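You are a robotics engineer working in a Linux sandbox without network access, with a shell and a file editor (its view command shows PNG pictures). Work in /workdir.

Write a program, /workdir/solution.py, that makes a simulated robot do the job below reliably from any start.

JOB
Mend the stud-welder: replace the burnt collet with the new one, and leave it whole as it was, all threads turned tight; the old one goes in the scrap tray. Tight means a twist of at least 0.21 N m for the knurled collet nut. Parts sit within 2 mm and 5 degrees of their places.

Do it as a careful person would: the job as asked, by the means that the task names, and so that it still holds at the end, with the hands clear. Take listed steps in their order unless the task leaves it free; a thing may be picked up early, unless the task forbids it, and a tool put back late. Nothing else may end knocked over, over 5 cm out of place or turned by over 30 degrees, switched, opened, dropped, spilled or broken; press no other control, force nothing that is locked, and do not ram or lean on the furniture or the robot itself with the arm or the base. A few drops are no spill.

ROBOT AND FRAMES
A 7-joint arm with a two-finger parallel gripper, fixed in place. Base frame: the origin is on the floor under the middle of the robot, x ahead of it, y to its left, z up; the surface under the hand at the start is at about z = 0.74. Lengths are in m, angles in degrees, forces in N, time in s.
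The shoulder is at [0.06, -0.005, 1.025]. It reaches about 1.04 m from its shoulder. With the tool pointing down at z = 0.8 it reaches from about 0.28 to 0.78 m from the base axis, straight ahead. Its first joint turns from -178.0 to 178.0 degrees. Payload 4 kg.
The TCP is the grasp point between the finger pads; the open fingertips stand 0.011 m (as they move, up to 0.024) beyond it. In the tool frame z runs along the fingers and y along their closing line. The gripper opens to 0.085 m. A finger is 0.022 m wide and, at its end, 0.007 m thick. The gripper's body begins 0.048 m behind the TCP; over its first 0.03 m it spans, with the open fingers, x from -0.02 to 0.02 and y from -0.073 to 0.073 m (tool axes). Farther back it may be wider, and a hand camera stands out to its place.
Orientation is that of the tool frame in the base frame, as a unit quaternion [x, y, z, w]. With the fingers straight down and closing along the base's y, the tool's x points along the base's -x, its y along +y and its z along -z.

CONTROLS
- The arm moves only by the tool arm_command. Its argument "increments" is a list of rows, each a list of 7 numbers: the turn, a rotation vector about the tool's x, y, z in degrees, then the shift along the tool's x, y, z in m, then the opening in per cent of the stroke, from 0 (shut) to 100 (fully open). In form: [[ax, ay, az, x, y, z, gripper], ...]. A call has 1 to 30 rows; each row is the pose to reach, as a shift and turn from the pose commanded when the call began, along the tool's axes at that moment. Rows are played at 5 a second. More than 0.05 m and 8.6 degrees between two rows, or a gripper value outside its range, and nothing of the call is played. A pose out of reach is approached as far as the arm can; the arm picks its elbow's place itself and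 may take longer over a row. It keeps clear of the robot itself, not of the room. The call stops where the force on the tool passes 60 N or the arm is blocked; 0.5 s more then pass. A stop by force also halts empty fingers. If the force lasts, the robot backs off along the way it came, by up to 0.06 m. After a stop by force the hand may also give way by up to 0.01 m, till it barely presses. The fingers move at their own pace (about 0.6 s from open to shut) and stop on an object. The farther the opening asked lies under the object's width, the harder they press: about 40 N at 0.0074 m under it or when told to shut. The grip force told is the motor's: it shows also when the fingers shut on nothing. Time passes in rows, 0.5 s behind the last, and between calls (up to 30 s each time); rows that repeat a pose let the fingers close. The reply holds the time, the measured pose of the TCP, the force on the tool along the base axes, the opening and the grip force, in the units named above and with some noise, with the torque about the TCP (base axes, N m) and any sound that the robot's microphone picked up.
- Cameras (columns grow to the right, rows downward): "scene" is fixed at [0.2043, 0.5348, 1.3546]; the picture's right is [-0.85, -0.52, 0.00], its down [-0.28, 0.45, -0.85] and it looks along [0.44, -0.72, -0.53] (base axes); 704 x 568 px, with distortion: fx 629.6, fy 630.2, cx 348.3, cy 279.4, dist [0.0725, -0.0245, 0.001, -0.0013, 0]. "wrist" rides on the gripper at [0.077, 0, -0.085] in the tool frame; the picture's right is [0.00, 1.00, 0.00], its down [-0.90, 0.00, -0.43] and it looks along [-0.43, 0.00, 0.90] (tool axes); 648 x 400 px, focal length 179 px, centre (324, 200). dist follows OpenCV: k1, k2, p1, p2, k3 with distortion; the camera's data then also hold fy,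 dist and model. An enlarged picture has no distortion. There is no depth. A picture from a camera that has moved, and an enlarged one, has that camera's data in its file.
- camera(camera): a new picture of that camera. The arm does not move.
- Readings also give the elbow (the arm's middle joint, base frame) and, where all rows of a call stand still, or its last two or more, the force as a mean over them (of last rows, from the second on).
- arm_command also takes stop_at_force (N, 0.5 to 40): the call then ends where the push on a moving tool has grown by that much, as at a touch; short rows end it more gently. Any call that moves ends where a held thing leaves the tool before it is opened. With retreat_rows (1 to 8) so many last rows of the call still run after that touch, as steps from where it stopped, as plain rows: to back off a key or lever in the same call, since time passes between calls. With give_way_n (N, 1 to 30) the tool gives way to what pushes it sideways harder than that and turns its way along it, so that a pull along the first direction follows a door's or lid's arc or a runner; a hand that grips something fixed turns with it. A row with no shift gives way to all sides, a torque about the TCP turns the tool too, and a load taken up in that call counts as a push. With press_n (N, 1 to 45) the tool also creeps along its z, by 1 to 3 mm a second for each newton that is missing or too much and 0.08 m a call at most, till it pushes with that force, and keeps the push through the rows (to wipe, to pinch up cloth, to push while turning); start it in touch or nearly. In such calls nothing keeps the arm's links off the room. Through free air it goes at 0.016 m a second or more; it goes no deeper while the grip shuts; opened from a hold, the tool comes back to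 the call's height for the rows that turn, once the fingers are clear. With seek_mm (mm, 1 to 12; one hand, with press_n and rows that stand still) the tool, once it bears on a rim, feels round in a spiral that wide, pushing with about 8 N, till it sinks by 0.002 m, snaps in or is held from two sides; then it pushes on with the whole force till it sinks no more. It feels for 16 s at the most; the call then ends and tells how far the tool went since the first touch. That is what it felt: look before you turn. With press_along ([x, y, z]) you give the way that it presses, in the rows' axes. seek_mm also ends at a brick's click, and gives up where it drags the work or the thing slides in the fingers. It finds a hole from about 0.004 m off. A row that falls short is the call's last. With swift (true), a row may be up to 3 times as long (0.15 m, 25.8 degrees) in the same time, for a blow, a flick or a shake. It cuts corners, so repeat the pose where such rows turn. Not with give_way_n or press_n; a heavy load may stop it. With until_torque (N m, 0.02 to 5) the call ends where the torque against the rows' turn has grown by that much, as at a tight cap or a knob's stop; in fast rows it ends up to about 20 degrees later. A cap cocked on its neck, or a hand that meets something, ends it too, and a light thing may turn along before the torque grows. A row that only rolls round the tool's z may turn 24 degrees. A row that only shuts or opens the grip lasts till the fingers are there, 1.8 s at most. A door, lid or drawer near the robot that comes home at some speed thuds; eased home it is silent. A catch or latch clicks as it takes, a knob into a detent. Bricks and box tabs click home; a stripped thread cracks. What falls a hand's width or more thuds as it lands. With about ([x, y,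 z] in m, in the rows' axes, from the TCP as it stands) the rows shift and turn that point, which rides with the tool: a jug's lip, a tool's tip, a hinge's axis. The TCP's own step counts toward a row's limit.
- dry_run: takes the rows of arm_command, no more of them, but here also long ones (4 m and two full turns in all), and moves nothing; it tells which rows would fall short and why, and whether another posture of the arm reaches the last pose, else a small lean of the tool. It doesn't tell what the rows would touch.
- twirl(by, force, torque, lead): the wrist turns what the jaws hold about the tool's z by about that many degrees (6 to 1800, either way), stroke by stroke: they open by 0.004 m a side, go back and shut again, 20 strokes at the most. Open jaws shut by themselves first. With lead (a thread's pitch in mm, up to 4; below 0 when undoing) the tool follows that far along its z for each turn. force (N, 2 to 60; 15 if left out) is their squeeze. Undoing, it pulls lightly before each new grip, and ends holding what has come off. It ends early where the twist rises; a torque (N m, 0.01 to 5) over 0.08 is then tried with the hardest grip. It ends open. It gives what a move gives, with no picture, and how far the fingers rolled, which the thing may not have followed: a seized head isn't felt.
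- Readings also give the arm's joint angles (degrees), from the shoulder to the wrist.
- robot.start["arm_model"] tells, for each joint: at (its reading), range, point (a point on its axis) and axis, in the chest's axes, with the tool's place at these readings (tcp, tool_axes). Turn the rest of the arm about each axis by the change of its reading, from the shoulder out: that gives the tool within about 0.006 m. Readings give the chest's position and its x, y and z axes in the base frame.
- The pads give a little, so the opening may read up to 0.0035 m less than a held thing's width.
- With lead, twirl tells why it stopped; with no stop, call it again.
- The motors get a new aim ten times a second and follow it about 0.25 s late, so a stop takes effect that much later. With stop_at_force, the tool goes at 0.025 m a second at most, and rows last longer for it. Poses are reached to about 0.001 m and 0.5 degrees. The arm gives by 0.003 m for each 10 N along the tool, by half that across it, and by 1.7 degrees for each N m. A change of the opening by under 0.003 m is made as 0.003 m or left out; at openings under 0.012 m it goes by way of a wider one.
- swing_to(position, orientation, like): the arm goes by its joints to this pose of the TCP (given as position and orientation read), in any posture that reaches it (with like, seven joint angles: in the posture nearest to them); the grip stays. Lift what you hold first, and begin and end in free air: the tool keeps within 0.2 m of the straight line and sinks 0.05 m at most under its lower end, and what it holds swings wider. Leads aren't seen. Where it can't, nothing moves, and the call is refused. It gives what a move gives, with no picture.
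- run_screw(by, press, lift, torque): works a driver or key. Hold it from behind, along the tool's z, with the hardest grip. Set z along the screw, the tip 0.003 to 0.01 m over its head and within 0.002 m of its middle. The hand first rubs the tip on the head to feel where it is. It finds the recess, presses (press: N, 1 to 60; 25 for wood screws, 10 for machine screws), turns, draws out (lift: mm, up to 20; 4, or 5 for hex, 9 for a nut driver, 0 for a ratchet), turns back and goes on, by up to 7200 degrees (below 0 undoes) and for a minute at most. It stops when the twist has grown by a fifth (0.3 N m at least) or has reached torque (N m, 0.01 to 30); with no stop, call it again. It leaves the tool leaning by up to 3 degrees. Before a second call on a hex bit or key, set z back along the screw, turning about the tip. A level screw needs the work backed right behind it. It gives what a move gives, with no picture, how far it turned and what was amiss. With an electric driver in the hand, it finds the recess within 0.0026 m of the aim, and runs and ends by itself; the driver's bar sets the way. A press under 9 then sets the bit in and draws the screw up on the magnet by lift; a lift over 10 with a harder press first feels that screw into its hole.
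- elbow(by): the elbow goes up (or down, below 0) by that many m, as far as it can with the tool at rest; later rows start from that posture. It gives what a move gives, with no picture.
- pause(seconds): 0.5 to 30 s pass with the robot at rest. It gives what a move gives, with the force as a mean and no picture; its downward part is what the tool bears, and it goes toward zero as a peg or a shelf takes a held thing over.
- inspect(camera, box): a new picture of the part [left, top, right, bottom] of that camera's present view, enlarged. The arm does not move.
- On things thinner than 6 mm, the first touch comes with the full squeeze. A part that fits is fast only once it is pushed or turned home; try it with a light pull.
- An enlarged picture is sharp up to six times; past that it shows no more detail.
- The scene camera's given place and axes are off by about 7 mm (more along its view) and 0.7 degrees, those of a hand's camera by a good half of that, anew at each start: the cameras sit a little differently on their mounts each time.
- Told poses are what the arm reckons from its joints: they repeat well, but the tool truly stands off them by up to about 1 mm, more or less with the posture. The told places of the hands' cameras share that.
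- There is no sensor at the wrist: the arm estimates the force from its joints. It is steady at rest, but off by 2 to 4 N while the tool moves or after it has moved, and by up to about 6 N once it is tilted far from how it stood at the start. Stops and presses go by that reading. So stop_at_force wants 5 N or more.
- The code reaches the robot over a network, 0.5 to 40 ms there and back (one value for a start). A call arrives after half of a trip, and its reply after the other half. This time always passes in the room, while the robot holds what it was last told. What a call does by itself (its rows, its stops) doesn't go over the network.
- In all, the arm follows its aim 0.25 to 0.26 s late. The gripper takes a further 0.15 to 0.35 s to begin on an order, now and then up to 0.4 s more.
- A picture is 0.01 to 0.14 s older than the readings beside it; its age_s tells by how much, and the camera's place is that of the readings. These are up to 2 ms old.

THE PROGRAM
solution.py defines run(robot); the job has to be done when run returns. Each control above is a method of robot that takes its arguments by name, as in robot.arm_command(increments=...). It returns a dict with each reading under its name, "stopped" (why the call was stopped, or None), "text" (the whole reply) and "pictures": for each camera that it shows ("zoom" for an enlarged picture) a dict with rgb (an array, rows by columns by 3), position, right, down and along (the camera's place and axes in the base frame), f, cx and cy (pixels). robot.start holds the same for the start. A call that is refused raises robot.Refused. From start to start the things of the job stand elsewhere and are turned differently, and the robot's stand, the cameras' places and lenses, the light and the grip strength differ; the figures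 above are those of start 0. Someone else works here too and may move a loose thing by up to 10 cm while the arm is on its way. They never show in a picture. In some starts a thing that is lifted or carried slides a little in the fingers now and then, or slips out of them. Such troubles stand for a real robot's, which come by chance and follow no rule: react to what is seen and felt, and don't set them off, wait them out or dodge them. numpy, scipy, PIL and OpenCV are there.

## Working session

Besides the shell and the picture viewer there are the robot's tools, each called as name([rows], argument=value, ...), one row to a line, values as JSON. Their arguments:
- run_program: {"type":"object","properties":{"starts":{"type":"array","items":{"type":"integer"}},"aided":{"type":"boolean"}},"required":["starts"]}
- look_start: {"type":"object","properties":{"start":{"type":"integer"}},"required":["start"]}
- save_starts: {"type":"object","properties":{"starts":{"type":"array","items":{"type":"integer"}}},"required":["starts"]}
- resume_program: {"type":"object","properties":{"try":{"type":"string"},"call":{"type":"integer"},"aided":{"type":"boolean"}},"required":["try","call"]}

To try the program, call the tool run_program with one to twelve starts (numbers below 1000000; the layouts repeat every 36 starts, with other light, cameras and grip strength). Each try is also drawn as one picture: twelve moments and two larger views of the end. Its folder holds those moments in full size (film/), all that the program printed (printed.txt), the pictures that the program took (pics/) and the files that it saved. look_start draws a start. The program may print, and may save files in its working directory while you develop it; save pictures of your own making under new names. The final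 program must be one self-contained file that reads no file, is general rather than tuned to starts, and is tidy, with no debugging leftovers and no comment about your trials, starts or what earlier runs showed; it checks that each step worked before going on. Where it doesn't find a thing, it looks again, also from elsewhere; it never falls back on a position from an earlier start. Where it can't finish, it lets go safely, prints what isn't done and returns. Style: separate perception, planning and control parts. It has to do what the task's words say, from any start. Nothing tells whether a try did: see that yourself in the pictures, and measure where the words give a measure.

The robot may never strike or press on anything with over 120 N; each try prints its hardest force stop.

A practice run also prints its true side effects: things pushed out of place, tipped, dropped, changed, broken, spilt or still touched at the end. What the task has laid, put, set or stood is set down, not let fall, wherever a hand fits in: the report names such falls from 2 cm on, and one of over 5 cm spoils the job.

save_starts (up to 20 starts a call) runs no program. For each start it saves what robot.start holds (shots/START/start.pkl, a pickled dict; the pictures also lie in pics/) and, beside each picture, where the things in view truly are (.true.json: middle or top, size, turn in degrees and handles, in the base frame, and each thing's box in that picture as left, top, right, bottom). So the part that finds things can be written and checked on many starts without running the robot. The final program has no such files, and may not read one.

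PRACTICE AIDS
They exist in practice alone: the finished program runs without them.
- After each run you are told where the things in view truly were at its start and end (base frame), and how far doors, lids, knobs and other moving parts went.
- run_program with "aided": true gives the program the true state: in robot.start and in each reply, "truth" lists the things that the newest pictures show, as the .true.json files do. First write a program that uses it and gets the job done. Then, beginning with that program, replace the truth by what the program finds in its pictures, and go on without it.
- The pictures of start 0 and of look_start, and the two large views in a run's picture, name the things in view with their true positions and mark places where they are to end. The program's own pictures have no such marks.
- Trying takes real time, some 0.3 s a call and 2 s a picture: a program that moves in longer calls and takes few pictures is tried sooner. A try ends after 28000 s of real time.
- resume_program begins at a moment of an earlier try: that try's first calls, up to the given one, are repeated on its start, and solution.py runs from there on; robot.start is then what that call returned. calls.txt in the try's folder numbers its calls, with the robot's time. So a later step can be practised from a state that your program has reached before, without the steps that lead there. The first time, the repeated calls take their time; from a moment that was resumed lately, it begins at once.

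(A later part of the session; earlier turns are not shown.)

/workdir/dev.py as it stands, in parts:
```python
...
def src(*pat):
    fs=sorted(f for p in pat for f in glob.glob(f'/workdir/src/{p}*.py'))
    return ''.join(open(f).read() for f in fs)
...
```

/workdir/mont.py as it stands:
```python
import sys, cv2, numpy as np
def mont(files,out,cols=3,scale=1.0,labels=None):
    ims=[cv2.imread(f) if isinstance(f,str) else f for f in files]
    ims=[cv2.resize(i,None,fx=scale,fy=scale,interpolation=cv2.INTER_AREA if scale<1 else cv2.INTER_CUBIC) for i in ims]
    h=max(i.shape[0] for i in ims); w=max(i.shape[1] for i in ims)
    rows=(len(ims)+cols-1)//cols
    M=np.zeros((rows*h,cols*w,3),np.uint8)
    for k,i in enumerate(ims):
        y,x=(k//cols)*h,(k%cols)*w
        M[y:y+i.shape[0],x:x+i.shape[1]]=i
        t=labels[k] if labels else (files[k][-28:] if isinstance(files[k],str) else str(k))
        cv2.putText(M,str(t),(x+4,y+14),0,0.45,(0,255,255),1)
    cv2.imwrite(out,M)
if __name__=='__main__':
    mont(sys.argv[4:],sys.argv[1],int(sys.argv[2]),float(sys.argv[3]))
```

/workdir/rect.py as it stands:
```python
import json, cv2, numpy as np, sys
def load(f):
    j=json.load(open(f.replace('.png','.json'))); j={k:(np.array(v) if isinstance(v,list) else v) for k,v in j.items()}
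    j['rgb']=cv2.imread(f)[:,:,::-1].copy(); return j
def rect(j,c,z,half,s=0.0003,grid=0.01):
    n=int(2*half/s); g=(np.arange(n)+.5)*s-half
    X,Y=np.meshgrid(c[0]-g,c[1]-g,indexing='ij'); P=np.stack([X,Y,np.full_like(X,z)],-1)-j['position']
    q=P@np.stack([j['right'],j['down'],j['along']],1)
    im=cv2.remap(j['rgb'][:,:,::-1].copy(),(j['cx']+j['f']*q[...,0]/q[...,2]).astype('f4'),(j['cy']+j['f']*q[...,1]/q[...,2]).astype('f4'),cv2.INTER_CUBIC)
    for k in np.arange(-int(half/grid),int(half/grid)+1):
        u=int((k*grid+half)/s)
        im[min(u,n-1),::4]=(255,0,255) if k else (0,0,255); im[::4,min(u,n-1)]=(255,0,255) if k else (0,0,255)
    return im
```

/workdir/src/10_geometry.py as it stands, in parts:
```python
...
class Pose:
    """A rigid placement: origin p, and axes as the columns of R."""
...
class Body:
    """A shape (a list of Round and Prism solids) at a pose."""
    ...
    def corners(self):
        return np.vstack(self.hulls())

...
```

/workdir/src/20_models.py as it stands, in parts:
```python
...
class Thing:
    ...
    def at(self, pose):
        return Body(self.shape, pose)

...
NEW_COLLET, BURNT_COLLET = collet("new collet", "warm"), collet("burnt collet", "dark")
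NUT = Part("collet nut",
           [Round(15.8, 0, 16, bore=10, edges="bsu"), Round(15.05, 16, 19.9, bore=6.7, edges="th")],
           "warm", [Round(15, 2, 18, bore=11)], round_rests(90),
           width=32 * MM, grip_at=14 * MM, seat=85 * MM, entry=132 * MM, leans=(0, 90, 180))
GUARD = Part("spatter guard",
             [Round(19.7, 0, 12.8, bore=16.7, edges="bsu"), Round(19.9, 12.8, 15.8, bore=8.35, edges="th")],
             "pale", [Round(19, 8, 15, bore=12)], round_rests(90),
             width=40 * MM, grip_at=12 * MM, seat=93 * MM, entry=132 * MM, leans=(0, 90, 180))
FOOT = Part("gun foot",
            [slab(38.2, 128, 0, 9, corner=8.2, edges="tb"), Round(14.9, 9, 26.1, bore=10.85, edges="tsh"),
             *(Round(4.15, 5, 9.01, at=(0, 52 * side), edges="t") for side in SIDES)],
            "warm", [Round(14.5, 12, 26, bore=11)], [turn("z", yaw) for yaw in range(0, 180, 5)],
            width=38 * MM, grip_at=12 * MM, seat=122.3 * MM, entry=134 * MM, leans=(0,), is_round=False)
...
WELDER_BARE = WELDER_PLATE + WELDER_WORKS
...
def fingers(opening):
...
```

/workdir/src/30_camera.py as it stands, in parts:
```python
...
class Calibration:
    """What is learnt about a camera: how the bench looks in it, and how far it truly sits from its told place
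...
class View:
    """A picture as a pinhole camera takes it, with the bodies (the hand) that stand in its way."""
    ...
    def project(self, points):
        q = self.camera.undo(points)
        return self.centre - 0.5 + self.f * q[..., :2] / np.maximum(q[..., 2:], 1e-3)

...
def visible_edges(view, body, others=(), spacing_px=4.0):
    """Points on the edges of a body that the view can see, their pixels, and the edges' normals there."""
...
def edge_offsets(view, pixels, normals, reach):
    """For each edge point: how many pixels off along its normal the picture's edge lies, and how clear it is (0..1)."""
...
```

```bash
cd /workdir && cat src/70_looking.py src/80_handling.py src/90_job.py debug.py
```

```text
class Eyes:
    """Takes the hand's camera to where it sees what is wanted, and enters what it finds in the scene."""

    def __init__(self, robot, arm, scene):
        self.robot, self.arm, self.scene = robot, arm, scene
        self.calibration, self.overviews = Calibration(), []
        self.lens = View(robot.start["pictures"]["wrist"], self.calibration)

    def _view(self, picture):
        return View(picture, self.calibration, [Body(fingers(self.arm.width), self.arm.pose)])

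    def overview(self):
        return self._view(self.robot.camera(camera="wrist")["pictures"]["wrist"])

    def close_up(self, point, radius):
        """An enlarged picture of what lies within radius of a point."""
        seen = (self.arm.pose @ HAND_CAMERA @ self.calibration.pose()).undo(point)
        depth, size = max(seen[2], 0.02), self.lens.size
        half = size / size[1] * np.clip(self.lens.f * radius / depth, size[1] / 12, size[1] / 2)
        middle = np.clip(self.lens.centre + self.lens.f * seen[:2] / depth, half, size - half)
        box = [int(round(edge)) for edge in (*(middle - half), *(middle + half))]
        return self._view(self.robot.inspect(camera="wrist", box=box)["pictures"]["zoom"])

    def _viewpoints(self, target, radius, height, without=None):
        """Goes to each of two viewpoints in turn."""
        arm = self.arm
        space = Space(self.scene.obstacles(), arm.width if arm.held else FULLY_OPEN, arm.held)
        screens = [body for body in self.scene.bodies(without) if body.distance(target) > 0]
        for tool in plan_viewpoints(space, screens, target, radius, height, arm.aim):
            arm.travel(tool, FULLY_OPEN)
            yield tool

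    # ---- the workplace

    def survey(self):
        """Finds the welder from high above, maps the bench round it, and measures it from close by."""
        def high_pose(heading, roll):
            return tool_pose(at_height(SHOULDER, 1.06) + turn("z", heading) @ [0.48, 0, 0], heading + roll)

        def look_from(heading, roll):
            self.arm.move(high_pose(heading, roll))
            self.overviews.append(self.overview())
            return self.overviews[-1]

        self.arm.swing_to(high_pose(0, -90))
        self.calibration.learn_bench([self.lens, look_from(0, -90)])
        welder = spot_welder(self.overviews[-1:])
        for heading, roll in ((-40, -90), (-80, -90), (-40, 90), (0, 90), (40, 90), (80, 90), (40, -90)):
            welder = welder or spot_welder([look_from(heading, roll)])
        if welder is None:
            raise GiveUp("the welder is nowhere to be seen")
        toward_room = wrap(welder.yaw + 90 - azimuth(welder.p)) > 0
        for heading, roll in ((38, -90), (20, 0), (0, 90), (-25, 90)):
            look_from(azimuth(welder.p) + (heading if toward_room else -heading), roll if toward_room else -roll)
        self._enter_welder(welder)
        self._enter_welder(self._measure_welder(welder))

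    def _enter_welder(self, welder):
        self.scene.welder = welder
        self.scene.parts = {part: self.scene.seat(part) for part in STACK}
        self.scene.bench = BenchMap(welder.p, self.overviews)

    def _measure_welder(self, welder):
        """Fits the welder's pose, and the camera's true place on the hand, to close-ups from all round."""
        space, views = Space(self.scene.obstacles(), FULLY_OPEN), []
        for roll, offset in ((120, (0.03, 0, 0.06)), (85, (0.06, 0.04, 0.05)), (35, (0, -0.03, 0.07)),
                             (-20, (0.05, 0.04, 0.05)), (-80, (0.06, -0.04, 0.08)), (-115, (-0.01, 0.02, 0.05))):
            tool = viewpoint(space, welder.apply(0.15 * UP), roll, np.array(offset))
            if tool is None:
                continue
            self.arm.travel(tool, FULLY_OPEN)
            views.append(self.close_up(welder.apply(0.1 * UP), 0.085))
            if len(views) == 1:
                poses = [welder @ Pose(np.zeros(3), turn("z", half + yaw)) for half in (0, 180) for yaw in spaced(6, 2)]
                welder = best_matches(views, WELDER, poses, grid(spaced(0.024, 0.002), spaced(0.024, 0.002), [0.0]))[0][1]
            fit = fit_edges(views, WELDER.at(welder), [0.01, 0.01, 0, 0, 0, 0.05], calibration=self.calibration,
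                            reaches=(12, 8, 5, 3, 2, 2))
            welder = fit.pose
        if len(views) < 4 or fit.support < SURE:
            raise Mishap("the close-ups of the welder don't agree")
        return welder

    def find_tray(self):
        scene = self.scene
        known = scene.bodies()[:1]
        if scene.tray is None:
            scene.tray = next(filter(None, (spot_tray(view, known) for view in self.overviews)), None)
        for target, height in product([pose.p for pose in (scene.tray, scene.welder) if pose], (0.17, 0.27)):
            for _ in self._viewpoints(target + 0.03 * UP, 0.09, height):
                if tray := spot_tray(self.overview(), known):
                    scene.tray = tray
                    return
        raise Mishap("the scrap tray is nowhere to be seen")

    # ---- the parts

    def find(self, part):
        """Looks for a part where it should be, then wherever else its colour shows. Returns its pose."""
        scene = self.scene
        expected = scene.parts.get(part)
        last = expected or scene.last_seen.get(part)
        if expected:
            if self._examine(part, expected.apply(part.mark), expected, last):
                return scene.parts[part]
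            scene.lose(part, expected)
        tried = []
        for spot in self._leads(part, last):
            if all(flat_distance(spot, other) > 0.02 for other in tried):
                tried.append(spot)
                if self._examine(part, spot, None, last):
                    return scene.parts[part]
        raise Mishap(f"the {part.name} is nowhere to be seen")

    def _leads(self, part, last):
        scene = self.scene
        near = at_height((last or scene.welder).p, BENCH + 0.02)

        def spots(view):
            found = [spot for spot in likely_spots(view, part, scene.bodies(part, WELDER_WORKS))
                     if scene.bench.may_hold_a_part(spot)]
            return sorted(found, key=lambda spot: flat_distance(spot, near))[:3]

        if last is None:
            for view in self.overviews:
                yield from spots(view)
        elif flat_distance(near, scene.welder.p) < 0.03:
            yield scene.seat(part).apply(part.mark)
        around = [scene.welder.apply([x, y, 0.02]) for x, y in ((0, 0), (0, 0.3), (-0.2, 0), (0, -0.25), (0.15, 0.1))]
        for target in [near] + around:
            for view in [self.overview() for _ in self._viewpoints(target, 0.1, 0.2)]:
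                yield from spots(view)
        yield scene.welder.apply(0.07 * UP)

    def _examine(self, part, spot, expected, last):
        scene = self.scene
        radius = (0.04 if expected else 0.06) if part.is_round else 0.08
        views = [self.close_up(spot, radius) for _ in self._viewpoints(spot, radius / 2, 0.085, part)]
        pose = locate(views, part, spot, scene.bodies(part), expected) if views else None
        if pose is None:
            return False
        if last and not part.is_round and abs(wrap(pose.yaw - last.yaw)) > 90:
            pose = pose @ Pose(np.zeros(3), turn("z", 180))
        scene.parts[part] = pose
        for view in views:
            scene.bench.carve(view, [part.at(pose)])
        return True

    def confirm(self, part):
        """Checks that the part is between the open fingers, and returns its pose."""
        pose = self.scene.parts[part]
        view = self.close_up(pose.apply(part.mark), 0.035)
        found = locate_again(view, part, pose, self.scene.bodies(part))
        if found is None:
            self.scene.lose(part, pose)
            raise Mishap(f"the {part.name} is no longer where it was")
        return found

    def look_in_hand(self, over_welder=False):
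        """Measures how the held part sits in the fingers and, over the welder, where the welder is from here."""
        arm, scene = self.arm, self.scene
        part, pose = arm.held.part, arm.pose @ arm.held.pose
        view = self.close_up(pose.p + 0.005 * UP, 0.042)
        if found := locate_in_hand(view, part, pose, arm.pose):
            arm.held = Held(part, arm.pose.inverse() @ found)
        if over_welder:
            others = scene.bodies()[1:] + [part.at(found or pose)]
            fit = fit_edges([view], scene.bodies()[0], [0.5 * MM, 0.5 * MM, 0, 0, 0, 0], others=others)
            if fit.support > LIKELY:
                scene.welder = fit.pose


class Handler:
    """Takes parts, sets them down, and works the welder's thread and snap fit."""
    STROKE = 100            # of the wrist between the welder's legs
    TIGHT = 0.35            # N m, with a margin over what the nut asks for the noise of the reading
    NUDGES = [np.zeros(3)] + [turn("z", angle) @ [radius, 0, 0] for radius in (0.8 * MM, 1.6 * MM)
                              for angle in (0, 180, 90, 270, 45, 225, 135, 315)]

    def __init__(self, arm, eyes, scene):
        self.arm, self.eyes, self.scene = arm, eyes, scene

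    def fetch(self, part, for_seating=True):
        """Ends with the part in the hand; for seating, in a grip that can hold it upright over the welder."""
        arm = self.arm
        for _ in range(5):
            if arm.held is None:
                self._pick(part, for_seating)
            if not for_seating or regrips_needed(arm.held) == 0:
                return
            self.park()
        raise Mishap(f"the {part.name} won't stand upright")

    def _pick(self, part, for_seating):
        arm, scene = self.arm, self.scene
        pose = scene.parts[part] if scene.on_spindle(part) else self.eyes.find(part)
        if part is NUT and scene.on_spindle(NUT) and pose.p[2] < scene.seat(NUT).p[2] + THREAD_LENGTH + 2 * MM:
            pose = self._unscrew()
        else:
            grasp = plan_grasp(scene.obstacles(part), part, pose, arm.aim, for_seating)
            if grasp is None:
                raise Mishap(f"the hand can't get at the {part.name}")
            pose = self._reach_round(part, grasp)
            self._shut_on(part)
        in_hand = arm.pose.inverse() @ pose
        in_hand = in_hand.shifted([0, -in_hand.apply(part.grip_at * UP)[1], 0])
        arm.held = Held(part, in_hand)
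        del scene.parts[part]
        arm.rise(0.025, step=3 * MM)

    def _reach_round(self, part, grasp):
        """Brings the open fingers round a part, and returns its pose as seen from there."""
        arm = self.arm
        arm.travel(grasp.hover, grasp.opening)
        if arm.feel_to(grasp.tool.p, 8.0):
            if np.linalg.norm(arm.pose.p - grasp.tool.p) > 3 * MM:
                self.scene.lose(part, self.scene.parts[part])
                raise Mishap(f"the fingers met something on their way to the {part.name}")
            arm.rise(0.7 * MM)
        return self.eyes.confirm(part)

    def _shut_on(self, part):
        self.arm.set_opening(0.0)
        if not -4 * MM < self.arm.width - part.width < 2.5 * MM:
            self.arm.set_opening(max(self.arm.width, part.width) + 0.01)
            self.scene.lose(part, self.scene.parts[part])
            raise Mishap(f"the fingers missed the {part.name}")

    def _release(self):
        arm = self.arm
        held, arm.held = arm.held, None
        self.scene.parts[held.part] = arm.pose @ held.pose
        arm.set_opening(held.part.width + 0.012)

    def _height_over(self, level):
        return self.arm.held.part.at(self.arm.pose @ self.arm.held.pose).corners()[:, 2].min() - level

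    def _lower_onto(self, level):
        """Lowers the held part till it bears on something. Returns how far above the level that is."""
        self.arm.feel_to(self.arm.aim.p - (self._height_over(level) + 5 * MM) * UP)
        return self._height_over(level)

    def _set_down(self, tool, level):
        arm = self.arm
        arm.travel(tool.shifted(0.03 * UP))
        self.eyes.look_in_hand()
        if self._lower_onto(level) > 3 * MM:
            self.eyes.look_in_hand()
            if self._lower_onto(level) > 6 * MM:
                raise Mishap(f"something is in the way under the {arm.held.part.name}")
        self._release()
        arm.rise(0.04)

    def park(self):
        self._set_down(plan_parking(self.scene, self.arm.held, self.arm.aim), BENCH)

    def put_in_tray(self):
        self._set_down(plan_scrapping(self.scene, self.arm.held, self.arm.aim), BENCH + TRAY_FLOOR * MM)

    def slip_on(self, above_seat=0.0):
        """Lowers the held part onto the welder, feeling for the way if it meets a rim, and lets go there."""
        arm, scene, part = self.arm, self.scene, self.arm.held.part
        yaw, level = seating_yaw(scene.welder, arm.held), scene.seat(part).p[2] + above_seat
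        arm.travel(arm.held.tool_to_seat(scene.welder.p + (part.entry + 0.022) * UP, yaw))
        self.eyes.look_in_hand(over_welder=True)
        if regrips_needed(arm.held) != 0:
            raise Mishap(f"the {part.name} has turned in the fingers")
        height = scene.welder.p[2] + part.entry + 0.006
        for nudge in self.NUDGES:
            tool = arm.held.tool_to_seat(at_height(scene.welder.p + nudge, height), yaw)
            arm.move(Pose(at_height(arm.aim.p, tool.p[2]), arm.aim.R) if nudge.any() else tool, tool, step=0.01)
            gap = self._lower_onto(level)
            if gap > 2.5 * MM and not nudge.any():
                self.eyes.look_in_hand()
                gap = self._height_over(level)
            if gap <= 2.5 * MM:
                self._release()
                return
            height = level + gap + 3 * MM
        raise Mishap(f"the {part.name} won't go on")

    # ---- the nut's thread

    def _nut_grip(self, turned):
        """The tool round the nut, wherever on its thread that is, turned anticlockwise from between the legs."""
        pose = self.scene.seat(NUT).shifted(THREAD_LENGTH / 2 * UP)
        return grip_pose(NUT, pose, seating_yaw(self.scene.welder) + turned, 0)

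    def _unscrew(self):
        """Undoes the nut stroke by stroke, till it follows a light pull. Returns its pose, held."""
        arm, half, pull = self.arm, self.STROKE / 2, 3 * MM
        self._reach_round(NUT, Grasp(self._nut_grip(0), NUT.width + 0.01))
        for _ in range(int(1.6 * THREAD_LENGTH / THREAD_PITCH * 360 / self.STROKE)):
            arm.move(self._nut_grip(-half), angle_step=8.4)
            self._shut_on(NUT)
            arm.move(self._nut_grip(half).shifted(THREAD_PITCH * self.STROKE / 360 * UP), angle_step=8.4)
            before = arm.pose.p[2]
            arm.rise(pull, step=MM)
            risen = arm.pose.p[2] - before
            if risen > 0.65 * pull:
                arm.rise(0.004, step=MM)
                arm.move(Pose(arm.aim.p, self._nut_grip(0).R))
                return self.scene.seat(NUT).shifted((THREAD_LENGTH + arm.pose.p[2] - before) * UP)
            arm.move(self._nut_grip(half))
            arm.set_opening(NUT.width + 0.008)
        raise GiveUp("the nut doesn't come off")

    def screw_down(self):
        """Runs the nut down its thread till two strokes in a row end at the full torque."""
        arm, at_torque = self.arm, 0
        for _ in range(int(2 * THREAD_LENGTH / THREAD_PITCH * 360 / self.STROKE)):
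            arm.opening = NUT.width + 0.008
            arm.move(self._nut_grip(self.STROKE / 2), angle_step=8.4)
            at_torque = at_torque + 1 if arm.screw_in(self.STROKE, self.TIGHT) else 0
            if at_torque == 2:
                arm.move(self._nut_grip(0))
                self.scene.parts[NUT] = self.scene.seat(NUT)
                return
        raise Mishap("the nut doesn't get tight")

    # ---- the foot's snap fit

    def press_foot(self):
        """Pushes the foot home with the fingertips on the rim of its shroud."""
        arm, opening = self.arm, 0.02
        rim = FOOT.at(self.scene.seat(FOOT)).corners()[:, 2].max()
        tool = tool_pose(at_height(self.scene.welder.p, rim + fingertip(opening)), arm.aim.yaw)
        arm.move(Pose(at_height(arm.aim.p, tool.p[2] + 0.015), arm.aim.R), tool.shifted(0.015 * UP))
        arm.set_opening(opening)
        if not arm.feel_to(tool.p - 4 * MM * UP) or arm.pose.p[2] > tool.p[2] + 5 * MM:
            raise Mishap("the gun foot isn't on its pins")
        arm.press(36.0, seconds=2)
        arm.move(tool.shifted(0.02 * UP), step=5 * MM)


# ======================================================================================================
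# The job
# ======================================================================================================

class Job:
    ATTEMPTS = 5

    def __init__(self, robot):
        self.robot, self.scene = robot, Scene()
        self.arm = Arm(robot, self.scene)
        self.eyes = Eyes(robot, self.arm, self.scene)
        self.hands = Handler(self.arm, self.eyes, self.scene)

    def steps(self):
        return [("find the welder", self.eyes.survey),
                ("find the scrap tray", self.eyes.find_tray),
                ("find the new collet", lambda: self.eyes.find(NEW_COLLET)),
                ("take the gun foot off", lambda: self.take_off(FOOT)),
                ("take the spatter guard off", lambda: self.take_off(GUARD)),
                ("unscrew the collet nut", lambda: self.take_off(NUT)),
                ("put the burnt collet in the scrap tray", self.scrap),
                ("fit the new collet", lambda: self.put_on(NEW_COLLET)),
                ("screw the collet nut on tight", lambda: self.put_on(NUT)),
                ("fit the spatter guard", lambda: self.put_on(GUARD)),
                ("fit the gun foot", lambda: self.put_on(FOOT))]

    def run(self):
        steps = self.steps()
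        try:
            while steps:
                self.persist(steps[0][1])
                print("Done:", steps.pop(0)[0])
        except (GiveUp, Mishap, self.robot.Refused) as trouble:
            print(f"Stopping, as {trouble}. Not done:", "; ".join(name for name, _ in steps))
        self.withdraw()

    def persist(self, step):
        """Runs a step till it works. Each one goes on from whatever state a mishap has left."""
        for _ in range(self.ATTEMPTS):
            try:
                return step()
            except Mishap as mishap:
                print(f"Trying again, as {mishap}")
                self.back_off()
        raise GiveUp("one step failed again and again")

    def back_off(self):
        try:
            self.arm.rise(0.03, step=5 * MM)
        except Mishap as mishap:
            print(f"While backing off, {mishap}")

    def take_off(self, part):
        self.hands.fetch(part, for_seating=False)
        self.hands.park()

    def scrap(self):
        scene = self.scene
        self.hands.fetch(BURNT_COLLET, for_seating=False)
        self.eyes.find_tray()
        self.hands.put_in_tray()
        self.eyes.find_tray()
        self.eyes.find(BURNT_COLLET)
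        if not scene.in_tray(BURNT_COLLET):
            raise Mishap("the burnt collet isn't in the tray")

    def put_on(self, part):
        self.hands.fetch(part)
        self.arm.sounds.clear()
        self.hands.slip_on(THREAD_LENGTH if part is NUT else 0.0)
        if part is NUT:
            self.hands.screw_down()
        if part is FOOT:
            self.hands.press_foot()
        pose, seat = self.eyes.find(part), self.scene.seat(part)
        unheard = part is FOOT and not any("snap" in sound for sound in self.arm.sounds)
        if np.linalg.norm(pose.p - seat.p) > 2 * MM or pose.lean > 4 or unheard and pose.p[2] > seat.p[2] + 0.6 * MM:
            raise Mishap(f"the {part.name} doesn't sit in its place")

    def withdraw(self):
        """Sets down whatever is still held, and takes the hand clear."""
        arm = self.arm
        try:
            if arm.held:
                self.persist(lambda: arm.held and self.hands.park())
            if self.scene.bench:
                arm.travel(tool_pose(at_height(0.35 * SHOULDER + 0.65 * arm.aim.p, 1.03), arm.aim.yaw), FULLY_OPEN)
        except (GiveUp, Mishap, self.robot.Refused) as trouble:
            print(f"The hand isn't clear, as {trouble}")


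def run(robot):
    Job(robot).run()


# ---- development wrapper (not part of the final program)
import pickle as _pk, time as _tm
np.set_printoptions(precision=1, suppress=True, linewidth=200)
_LOG=open('log.txt','w'); _CASES=[]; _S={}
_NAMES={'new collet':('new collet',27),'burnt collet':('burnt collet',27),'collet nut':('knurled collet nut',10),'spatter guard':('white spatter guard',8),'gun foot':('gun foot',13.6)}
def _log(*a): print('[%3d %4.0f]'%(_S.get('n',0),_S.get('t',0)),*a,file=_LOG,flush=True)
class _Robot:
    def __init__(s,r): s._r=r; s.start=r.start; s.Refused=r.Refused
    def __getattr__(s,k):
        f=getattr(s._r,k)
        def g(**kw):
            r=f(**kw); _S['n']=_S.get('n',0)+1
            if 'time' in r: _S['t']=r['time']; _S['r']=r
            if 'truth' in r: _S['truth']=r['truth']
            if r.get('heard'): _log('   heard',r['heard'])
            if k=='twirl': _log('   twirl',r.get('fingers rolled'),(r['stopped'] or '')[-30:],'z %.1f'%(r['position'][2]*1000),np.array(r['ft_torque'])*10)
            if 'press_n' in kw: _log('   press z %.1f'%(r['position'][2]*1000),r['ft_force'])
            if r.get('stopped') and k=='arm_command' and 'changed by as much' not in r['stopped']: _log('   stop',r['stopped'])
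            j=r.get('joint angles')
            if j is not None and 'position' in r:
                e=posture(Pose(r['position'],Rotation.from_quat(r['orientation']).as_matrix()))[2]-j[6]
                if abs(e)>_S.get('je',8)+3: _S['je']=abs(e); _log('   roll estimate off by %.0f'%e,j)
            return r
        return g
def _err(part,pose):
    n,h=_NAMES[part.name]
    for t in _S.get('truth') or []:
        if t['name']==n and pose: return 'err %s tilt %s'%((pose.apply([0,0,h*MM])-t['centre'])*1000,t.get('tilt'))
    return ''
def _P(p): return p and '%s lean %.1f yaw %.1f'%(p.p*1000,p.lean,p.yaw)
def _wrap(name,show,cls=None):
    f=getattr(cls,name) if cls else globals()[name]
    def g(*a,**k):
        t=_tm.process_time(); r=f(*a,**k); s=show(r,*a,**k)
        if s is not None: _log(name,s,'(%.1fs)'%(_tm.process_time()-t) if _tm.process_time()-t>1 else '')
        return r
    setattr(cls,name,g) if cls else globals().__setitem__(name,g)
_fe=fit_edges
def fit_edges(*a,**k):
    r=_fe(*a,**k); _S.setdefault('sup',[]).append(round(r.support,2)); return r
def _sup(): s=_S.get('sup',[]); _S['sup']=[]; return s if len(s)<7 else 'max %.2f of %d'%(max(s),len(s))
def _dump(v): return dict(picture=dict(rgb=v.rgb.astype('u1'),position=v.told.p,right=v.told.R[:,0],down=v.told.R[:,1],along=v.told.R[:,2],f=v.f,cx=v.centre[0],cy=v.centre[1]),offset=v.calibration.offset,bench=v.calibration.bench,screens=[(b.pose.p,b.pose.R) for b in v.screens],width=v.width)
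_ov=Eyes._view
def _view(s,p): v=_ov(s,p); v.width=s.arm.width; return v
Eyes._view=_view
def _case(kind,views,part,pose,r,**k):
    W=_S['job'].scene; q=lambda p:p and (p.p,p.R)
    _CASES.append(dict(kind=kind,n=_S['n'],views=[_dump(v) for v in views],part=part.name,pose=q(pose),result=q(r),truth=_S.get('truth'),welder=q(W.welder),parts={p.name:q(x) for p,x in W.parts.items()},**k))
def _loc(r,views,part,near,others,expected=None):
    _case('locate',views,part,expected,r,near=near); return f'{part.name} near {near*1000} -> {_P(r)} {_err(part,r)} {_sup()}'
_wrap('locate',_loc)
def _ag(r,v,part,pose,o): _case('again',[v],part,pose,r); return f'{part.name} moved {r and (r.p-pose.p)*1000} {_err(part,r)} {_sup()}'
_wrap('locate_again',_ag)
def _ih(r,v,part,pose,tool): _case('hand',[v],part,pose,r,tool=(tool.p,tool.R)); return f'{part.name} slid {r and (r.p-pose.p)@tool.R*1000} turned {r and pose.turn_to(r)} {_err(part,r)} {_sup()}'
_wrap('locate_in_hand',_ih)
_wrap('spot_welder',lambda r,v:_P(r) or 'None')
_wrap('_measure_welder',lambda r,s,w:f'{_P(r)} mount {s.calibration.offset*([1000]*3+[57.3]*3)} {_sup()}',Eyes)
_wrap('find_tray',lambda r,s:_P(s.scene.tray),Eyes)
_wrap('look_in_hand',lambda r,s,over_welder=False:f'welder {_P(s.scene.welder)} {_sup()}' if over_welder else None,Eyes)
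_T=lambda t:t and '%s angles %s posture %s'%(t.p*1000,tool_angles(t),np.array(posture(t))*[1000,1,1])
_wrap('plan_grasp',lambda r,o,part,*a:f'{part.name} {_T(r and r.tool)} open {r and r.opening}')
_wrap('plan_parking',lambda r,*a:_T(r)); _wrap('plan_scrapping',lambda r,*a:_T(r))
_wrap('_lower_onto',lambda r,s,l:'gap %.1f F %s off %s'%(r*1000,_S['r']['ft_force'],(s.arm.pose.p-s.arm.aim.p)*1000),Handler)
_wrap('_unscrew',lambda r,s:_P(r),Handler)
_pr=print
def print(*a,**k):
    if 'file' in k: return _pr(*a,**k)
    _log('##',*a)
    if a[0]!='Done:': _pr(*a)
def run(robot):
    try: _S['job']=Job(_Robot(robot)); EXPERIMENT(_S['job'])
    finally:
        b=_S['job'].scene.bench
        _pk.dump(dict(cases=_CASES,overviews=[_dump(v) for v in _S['job'].eyes.overviews],bench=b and (b.cells,b.height,b.top)),open('cases.pkl','wb'))
def EXPERIMENT(job): job.run()
```

```bash
cd /workdir && ls runs | tail -3; cat runs/022_start0/log.txt | cut -c1-220; cat dev.py; nproc
```

```text
020_start0
021_start0
022_start0
[  3    5] spot_welder None (5.2s)
[  5   13] spot_welder [ 587.3 -229.2  740. ] lean 0.0 yaw 0.0 (3.3s)
[ 24   45]    roll estimate off by -13 [-12.0, 44.7, 28.8, 62.9, -20.5, 77.1, -99.8]
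[ 25   45] _measure_welder [ 589.5 -229.3  740. ] lean 0.0 yaw 0.2 mount [-2.9  0.6  4.8 -0.2 -0.  -0.5] [0.86, 0.86, 0.86, 0.86, 0.85, 0.84] (2.4s)
[ 25   45] ## Done: find the welder
[ 27   52] find_tray [590.5 162.4 740. ] lean 0.0 yaw 90.2 
[ 27   52] ## Done: find the scrap tray
[ 31   59] locate new collet near [558.9 -10.2 777. ] -> [559.4  -7.4 744. ] lean 0.0 yaw 0.0 err [-0.6  0.6 -0. ] tilt 0 [0.86, 0.84, 0.41, 0.22, 0.22, 0.23] (1.2s)
[ 31   59] ## Done: find the new collet
[ 31   59] plan_grasp gun foot [ 589.5 -229.3  886. ] angles [-89.8   0.    0. ] posture [599.8  64.8 -66.9] open 0.057999999999999996 
[ 34   69] locate_again gun foot moved [-0.  -0.1  0. ] err [-0.5  0.6 -0.1] tilt 0 [0.82] 
[ 36   74]    heard pop
[ 36   74] plan_parking [ 389.6 -269.   763.6] angles [-89.9  -0.    0. ] posture [425.   29.  -51.2] 
[ 38   78] locate_in_hand gun foot slid [-0.2  0.4 -0. ] turned [-0.  0. -0.] err [-0.1  0.2  0.6] tilt 0 [0.81] 
[ 39   81] _lower_onto gap 0.1 F [0.9, 1.5, -0.7] off [-0.3 -0.1  0. ] 
[ 41   84] ## Done: take the gun foot off
[ 41   84] plan_grasp spatter guard [ 589.5 -229.3  856.5] angles [-89.8   0.    0. ] posture [592.1  60.8 -66.9] open 0.06 
[ 45   93] locate_again spatter guard moved [ 0.  -0.5  0. ] err [-0.4  0.3  0. ] tilt 0 [0.73] 
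[ 47   97] plan_parking [ 489.5 -388.7  763.3] angles [-89.8  -0.    0. ] posture [578.   49.5 -48.1] 
[ 49  101] locate_in_hand spatter guard slid [-0.8 -0.  -0.1] turned [ 1. -0.  0.] err [ 0.1  1.  -0.2] tilt 1 [0.57, 0.6] 
[ 50  105] _lower_onto gap -0.2 F [-0.1, -0.4, 0.2] off [-0.2 -0.2  0. ] 
[ 52  108] ## Done: take the spatter guard off
[ 56  116] locate_again collet nut moved [-0.  -0.2  0. ] err [-0.5  0.5  0. ] tilt 0 [0.68] 
[ 57  118]    roll estimate off by -17 [-9.1, 48.1, 28.5, 73.7, -23.4, 64.1, -100.0]
[128  251] _unscrew [ 589.5 -229.3  836.1] lean 0.0 yaw 0.2 
[129  254] plan_parking [ 449.5 -109.2  764.1] angles [-89.8   0.1   0. ] posture [406.3  26.7 -74.6] 
[131  258] locate_in_hand collet nut slid [-0.3  0.5 -0.1] turned [-0.1 -0.  -0. ] err [-0.1  1.4 -0.1] tilt 0 [0.64] 
[132  261] _lower_onto gap 0.3 F [-1.7, 0.4, 0.0] off [0.3 0.1 0. ] 
[134  264] ## Done: unscrew the collet nut
[134  264] plan_grasp burnt collet [ 589.5 -229.3  872. ] angles [-89.8   0.    0. ] posture [596.   62.9 -66.9] open 0.032 
[138  273] locate_again burnt collet moved [-0.1  0.3  0. ] err [-0.6  1.   0. ] tilt 0 [0.84] 
[142  283] find_tray [589.  163.8 740. ] lean 0.0 yaw 90.0 
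[142  283] plan_scrapping [589.2 163.4 797.4] angles [-72.5   0.1  -0. ] posture [561.3  50.5 -90.1] 
[144  286] locate_in_hand burnt collet slid [-0.   0.1 -0.5] turned [0.5 0.  0. ] err [-0.6  0.2  0.5] tilt 1 [0.57, 0.58] 
[145  290] _lower_onto gap 0.3 F [-0.9, 0.7, -1.8] off [ 0.4 -0.2  0. ] 
[150  296] find_tray [588.8 162.3 740. ] lean 0.0 yaw 90.1 
[154  301] locate burnt collet near [589.6 163.2 781.4] -> [589.5 163.1 744.4] lean 0.0 yaw 0.0 err [-0.5  0.1  0.4] tilt 0 max 0.81 of 8 (1.4s)
[154  301] ## Done: put the burnt collet in the scrap tray
[158  309] locate new collet near [559.4  -7.4 781. ] -> [559.3  -7.4 744. ] lean 0.0 yaw 0.0 err [-0.7  0.6 -0. ] tilt 0 max 0.59 of 20 (3.5s)
[158  309] plan_grasp new collet [559.3  -7.4 798. ] angles [-105.    0.    0.] posture [ 506.1   43.3 -104.7] open 0.032 (1.4s)
[161  320] locate_again new collet moved [0.4 0.4 0. ] err [-0.3  0.9 -0. ] tilt 0 [0.76] 
[165  329] locate_in_hand new collet slid [-1.6  0.3  2.4] turned [-0.5  0.1 -0. ] err [-0.3  2.4 -2.9] tilt 1 [0.58, 0.66] 
[165  329] look_in_hand welder [ 589.4 -229.2  740. ] lean 0.0 yaw 0.2 [0.88] 
[167  332] _lower_onto gap 13.9 F [-0.9, 1.3, -1.7] off [0.1 0.7 0. ] 
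[168  332] locate_in_hand new collet slid [-0.   0.2  0.2] turned [ 0. -0.  0.] err [-0.7  2.4 -3.3] tilt 1 [0.69] 
[170  335] _lower_onto gap 13.5 F [-1.7, 1.5, -0.2] off [-0.3  0.8  0. ] 
[172  338] _lower_onto gap -2.9 F [-1.0, 3.5, 3.9] off [0.9 1.1 2.9] 
[178  345] locate new collet near [ 589.6 -228.   852.2] -> [ 589.3 -229.5  817.7] lean 0.0 yaw 15.0 err [-0.7  0.5 -0.3] tilt 0 [0.65, 0.62] 
[178  345] ## Done: fit the new collet
[182  351] locate collet nut near [ 449.3 -108.7  750.3] -> [ 449.3 -109.   740.1] lean 0.0 yaw 0.2 err [-0.7 -0.   0.1] tilt 0 [0.63, 0.62] 
[182  351] plan_grasp collet nut [ 449.3 -109.   766.2] angles [-74.8   0.    0. ] posture [406.1  26.9 -59.9] open 0.052000000000000005 
[185  358] locate_again collet nut moved [-0.2  0.5  0. ] err [-0.9  0.5  0.1] tilt 0 [0.64] 
[189  367] locate_in_hand collet nut slid [-0.2  0.6  0.7] turned [-0.1 -0.  -0. ] err [-1.   1.9 -0.6] tilt 0 [0.75] 
[189  367] look_in_hand welder [ 589.1 -229.2  740. ] lean 0.0 yaw 0.2 [0.9] 
[191  373] _lower_onto gap -0.8 F [-1.0, 1.6, 0.8] off [-0.1  0.4  0. ] 
[194  384]    twirl 100.0  z 852.7 [-0.4 -1.1 -2. ]
[196  395]    twirl 100.0  z 853.6 [-0.3 -1.1 -1.8]
[198  406]    twirl 100.0  z 852.7 [ 1.2 -0.6 -1.5]
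[200  417]    twirl 100.0  z 852.8 [ 0.2 -1.7  0.6]
[202  428]    twirl 100.0  z 852.8 [ 1.5 -0.9  0. ]
[204  438]    twirl 100.0  z 853.7 [-1.3 -0.7 -1. ]
[206  449]    twirl 100.0  z 853.0 [ 1.6 -0.3 -0.8]
[208  460]    twirl 100.0  z 853.2 [ 0.1 -0.2 -3. ]
[210  471]    twirl 100.0  z 852.9 [ 2.9 -1.2  0.3]
[212  482]    twirl 100.0  z 853.6 [-0.4 -0.5 -0.4]
[214  500]    twirl 67.0 t rose to the torque asked for z 853.3 [ 2.2  0.9 -1. ]
[216  515]    twirl 1.0 t rose to the torque asked for z 853.3 [ 2.4 -0.8 -0.1]
[222  522] locate collet nut near [ 589.1 -229.2  835. ] -> [ 589.6 -229.3  824.8] lean 0.0 yaw 0.2 err [-0.4  0.7 -0.2] tilt 0 [0.83, 0.82] 
[222  522] ## Done: screw the collet nut on tight
[226  529] locate spatter guard near [ 489.3 -388.9  751.6] -> [ 489.  -388.9  739.8] lean 0.0 yaw 0.2 err [ 0.   1.1 -0.2] tilt 0 [0.81, 0.81] 
[226  529] plan_grasp spatter guard [ 489.  -388.9  763.3] angles [-74.8   0.    0. ] posture [577.7  49.4 -33. ] open 0.06 
[229  536] locate_again spatter guard moved [-0.1 -0.1  0. ] err [-0.1  1.  -0.2] tilt 0 [0.72] 
[232  542]    stop stopped in row 5: the held thing left the tool; the commanded pose is now the measured one
[233  546] ## Trying again, as the spatter guard slipped out of the fingers
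[243  564] locate spatter guard near [ 490.6 -390.8  751.5] -> [ 490.8 -390.4  739.5] lean 0.0 yaw 0.0 err [-0.2  0.6 -0.5] tilt 0 [0.89, 0.89, 0.5, 0.16, 0.19, 0.16] (1.3s)
[243  564] plan_grasp spatter guard [ 490.8 -390.4  763. ] angles [-45.   0.   0.] posture [580.   49.7  -3.2] open 0.06 
[246  572] locate_again spatter guard moved [-0.5  0.1  0. ] err [-0.7  0.7 -0.5] tilt 0 [0.62] 
[250  580] locate_in_hand spatter guard slid [0.1 0.1 0.2] turned [ 0.1  0.1 -0. ] err [-0.5  0.7 -0.5] tilt 0 [0.57, 0.54] 
[250  580] look_in_hand welder [ 589.2 -229.2  740. ] lean 0.0 yaw 0.2 [0.91] 
[252  587] _lower_onto gap -1.0 F [1.1, 0.7, 0.8] off [0.1 0.2 0. ] 
[258  593] locate spatter guard near [ 589.3 -229.   843.5] -> [ 589.1 -229.4  832.7] lean 0.0 yaw -44.9 err [-0.9  0.6 -0.3] tilt 0 [0.84, 0.83] 
[258  593] ## Done: fit the spatter guard
[261  602]    roll estimate off by -37 [-4.7, 40.0, 52.5, 106.8, -39.3, 53.5, -113.3]
[262  602] locate gun foot near [ 388.8 -269.3  759.1] -> [ 388.8 -269.5  740.5] lean 0.0 yaw 0.1 err [-0.2  0.5  0.1] tilt 0 [0.91, 0.91] 
[262  602] plan_grasp gun foot [ 388.8 -269.5  764.1] angles [-89.9   0.    0. ] posture [424.8  29.  -51.1] open 0.057999999999999996 
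[265  611] locate_again gun foot moved [ 0.2 -0.2  0. ] err [-0.   0.3  0.1] tilt 0 [0.88] 
[269  619] locate_in_hand gun foot slid [-0.2  0.4  3.8] turned [ 0.1 -0.  -0. ] err [-0.1  0.7  0.7] tilt 0 [0.83] 
[269  619] look_in_hand welder [ 589.3 -229.3  740. ] lean 0.0 yaw 0.2 [0.93] 
[271  623] _lower_onto gap 1.3 F [-1.2, 1.8, 0.0] off [ 0.6 -0.3  0. ] 
[276  632]    heard snap
[276  632]    press z 913.0 [-9.9, 6.0, 36.3]
[277  634]    stop stopped in row 5: the held thing left the tool; the commanded pose is now the measured one
[277  634] ## Trying again, as the part slipped out of the fingers
[278  636] plan_grasp gun foot [ 589.9 -229.6  887.3] angles [-89.8   0.    0. ] posture [600.6  65.  -66.8] open 0.057999999999999996 
[281  642] locate_again gun foot moved [-0.8 -1.2  0. ] err [-0.9 -0.8  1.2] tilt 0 [0.57] 
[283  646]    heard pop
[285  647] locate_in_hand gun foot slid [-0.6  0.4  1.1] turned [-0.2  0.   0. ] err [-0.6  0.3  1.1] tilt 0 [0.7] 
[285  647] look_in_hand welder [ 589.3 -229.3  740. ] lean 0.0 yaw 0.2 [0.91] 
[287  651] _lower_onto gap 1.4 F [-1.1, 0.4, 0.9] off [ 0.1 -0.5  0. ] 
[292  660]    heard snap
[292  660]    press z 913.0 [-9.1, 7.2, 36.0]
[293  662]    stop stopped in row 5: the held thing left the tool; the commanded pose is now the measured one
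[293  662] ## Trying again, as the part slipped out of the fingers
[294  664] plan_grasp gun foot [ 589.4 -229.9  887.6] angles [-89.8   0.    0. ] posture [600.4  65.  -66.8] open 0.057999999999999996 
[297  670] locate_again gun foot moved [-0.1 -1.2  0. ] err [-0.7 -1.1  1.6] tilt 0 [0.57] 
[299  674]    heard pop
[301  675] locate_in_hand gun foot slid [-0.4  0.4  0.6] turned [-0.1 -0.  -0. ] err [-0.2 -1.   0.8] tilt 0 [0.67] 
[301  675] look_in_hand welder [ 589.3 -229.3  740. ] lean 0.0 yaw 0.2 [0.92] 
[303  679] _lower_onto gap 1.8 F [-0.3, 0.6, 0.4] off [-0.2 -1.   0. ] 
[308  688]    heard snap
[308  688]    press z 913.4 [-11.2, 5.7, 36.4]
[309  689] ## Trying again, as the arm fell short (out of reach)
[310  691] plan_grasp gun foot [ 589.2 -230.4  888.1] angles [-89.9   0.    0. ] posture [600.5  65.1 -66.8] open 0.057999999999999996 
[313  697] locate_again gun foot moved [ 0.1 -1.2  0. ] err [-0.7 -1.6  2.1] tilt 0 [0.57] 
[315  701]    heard pop
[317  702] locate_in_hand gun foot slid [-2.4  0.6  2.6] turned [ 0.2 -0.  -0. ] err [-0.9  1.2  0.4] tilt 0 [0.6, 0.85] 
[317  702] look_in_hand welder [ 589.1 -229.1  740. ] lean 0.0 yaw 0.2 [0.72] 
[319  706] _lower_onto gap 0.4 F [0.8, -0.8, -0.7] off [-0.   0.2  0. ] 
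[324  715]    heard snap
[324  715]    press z 912.7 [-5.4, 6.0, 35.0]
[325  717]    stop stopped in row 5: the held thing left the tool; the commanded pose is now the measured one
[325  717] ## Trying again, as the part slipped out of the fingers
[326  719] plan_grasp gun foot [ 589.  -228.9  886.6] angles [-90.   0.   0.] posture [599.4  64.8 -67.1] open 0.057999999999999996 
[329  725] locate_again gun foot moved [ 0.4 -0.9  0. ] err [-0.6  0.2  0.5] tilt 0 [0.75] 
[331  729]    heard pop
[333  731] locate_in_hand gun foot slid [-0.3  0.5  0.6] turned [-0.1  0.  -0. ] err [-1.   0.1 -0.1] tilt 0 [0.83] 
[333  731] look_in_hand welder [ 589.  -229.2  740. ] lean 0.0 yaw 0.2 [0.94] 
[335  735] _lower_onto gap 0.9 F [-0.7, 0.8, 0.6] off [ 0. -0.  0.] 
[340  743]    heard snap
[340  743]    press z 913.0 [-11.4, 5.8, 37.1]
[341  745]    stop stopped in row 5: the held thing left the tool; the commanded pose is now the measured one
[341  745] ## Trying again, as the part slipped out of the fingers
[342  747] ## Stopping, as one step failed again and again. Not done: fit the gun foot
import glob, json, cv2, numpy as np
from rect import load
from mont import mont
def src(*pat):
    fs=sorted(f for p in pat for f in glob.glob(f'/workdir/src/{p}*.py'))
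    return ''.join(open(f).read() for f in fs)
def overlay(g,view,bodies,others=(),crop=None,zoom=1):
    im=view.rgb[:,:,::-1].astype(np.uint8).copy(); im=cv2.resize(im,None,fx=zoom,fy=zoom,interpolation=cv2.INTER_CUBIC)
    for b in bodies:
        p,px,n=g['visible_edges'](view,b,others)
        for u in px: cv2.circle(im,tuple(np.round((u+.5)*zoom-.5).astype(int)),0 if zoom==1 else 1,(255,0,255),-1)
    return im
np.set_printoptions(precision=2,suppress=True,linewidth=200)
2
```

```bash
cd /workdir && cat > cases.py <<'E'
exec(open('/workdir/dev.py').read())
exec(src(''))
import pickle
def mkview(d):
    c=Calibration(); c.offset=d['offset'].copy(); c.bench=d['bench']
    return View(d['picture'],c,[Body(fingers(d['width']),Pose(*s)) for s in d['screens']])
PARTS={p.name:p for p in (NEW_COLLET,BURNT_COLLET,NUT,GUARD,FOOT)}
def loadcases(run):
    import glob
    D=pickle.load(open(glob.glob(f'/workdir/runs/{run}*')[0]+'/cases.pkl','rb'))
    for c in D['cases']:
        c['views']=[mkview(v) for v in c['views']]; c['part']=PARTS[c['part']]
        for k in ('pose','result','welder','tool'):
            if c.get(k): c[k]=Pose(*c[k])
        c['parts']={PARTS[k]:Pose(*v) for k,v in c['parts'].items()}
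        c['others']=[Body(WELDER_BARE,c['welder'])]+[p.at(x) for p,x in c['parts'].items() if p is not c['part']]
    return D
def edgeview(view,body,others=(),size=300):
    im=view.rgb[:,:,::-1].astype(np.uint8).copy()
    p,px,n=visible_edges(view,body,others)
    if len(px):
        o,cl=edge_offsets(view,px,n,2); s=cl*np.exp(-.5*(o/1.2)**2)
    mid=view.project(body.corners()); lo,hi=mid.min(0),mid.max(0); c=(lo+hi)/2; h=max(hi-lo)*.6+5
    k=size/(2*h); M=np.array([[k,0,size/2-k*c[0]],[0,k,size/2-k*c[1]]])
    im=cv2.warpAffine(im,M,(size,size),flags=cv2.INTER_CUBIC)
    for u,q in zip(px,s if len(px) else []): cv2.circle(im,tuple(np.round(M@[*u,1]).astype(int)),1,(0,255,0) if q>.5 else (0,0,255),-1)
    return im
def sheet(ims,name,cols=4):
    ims=ims+[np.zeros_like(ims[0])]*(-len(ims)%cols)
    cv2.imwrite(name,np.vstack([np.hstack(ims[i:i+cols]) for i in range(0,len(ims),cols)]))
def lab(im,t): cv2.putText(im,t,(3,14),0,.45,(0,255,255),1); return im
E
rm -f v/*; python3 - <<'E'
exec(open('/workdir/cases.py').read())
D=loadcases('022')
ims=[]
for c in D['cases']:
    if c['n'] in (49,56,131,144,158,165,178,182,250,246):
        for v in c['views'][:2 if c['n']==158 else 1]:
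            ims.append(lab(edgeview(v,c['part'].at(c['pose'] if c['n']==165 else c['result']),c['others'] if c['kind']!='hand' else (),380),f"{c['n']} {c['kind']}"))
sheet(ims,'v/a.png')
E
```

```text
(no output)
```

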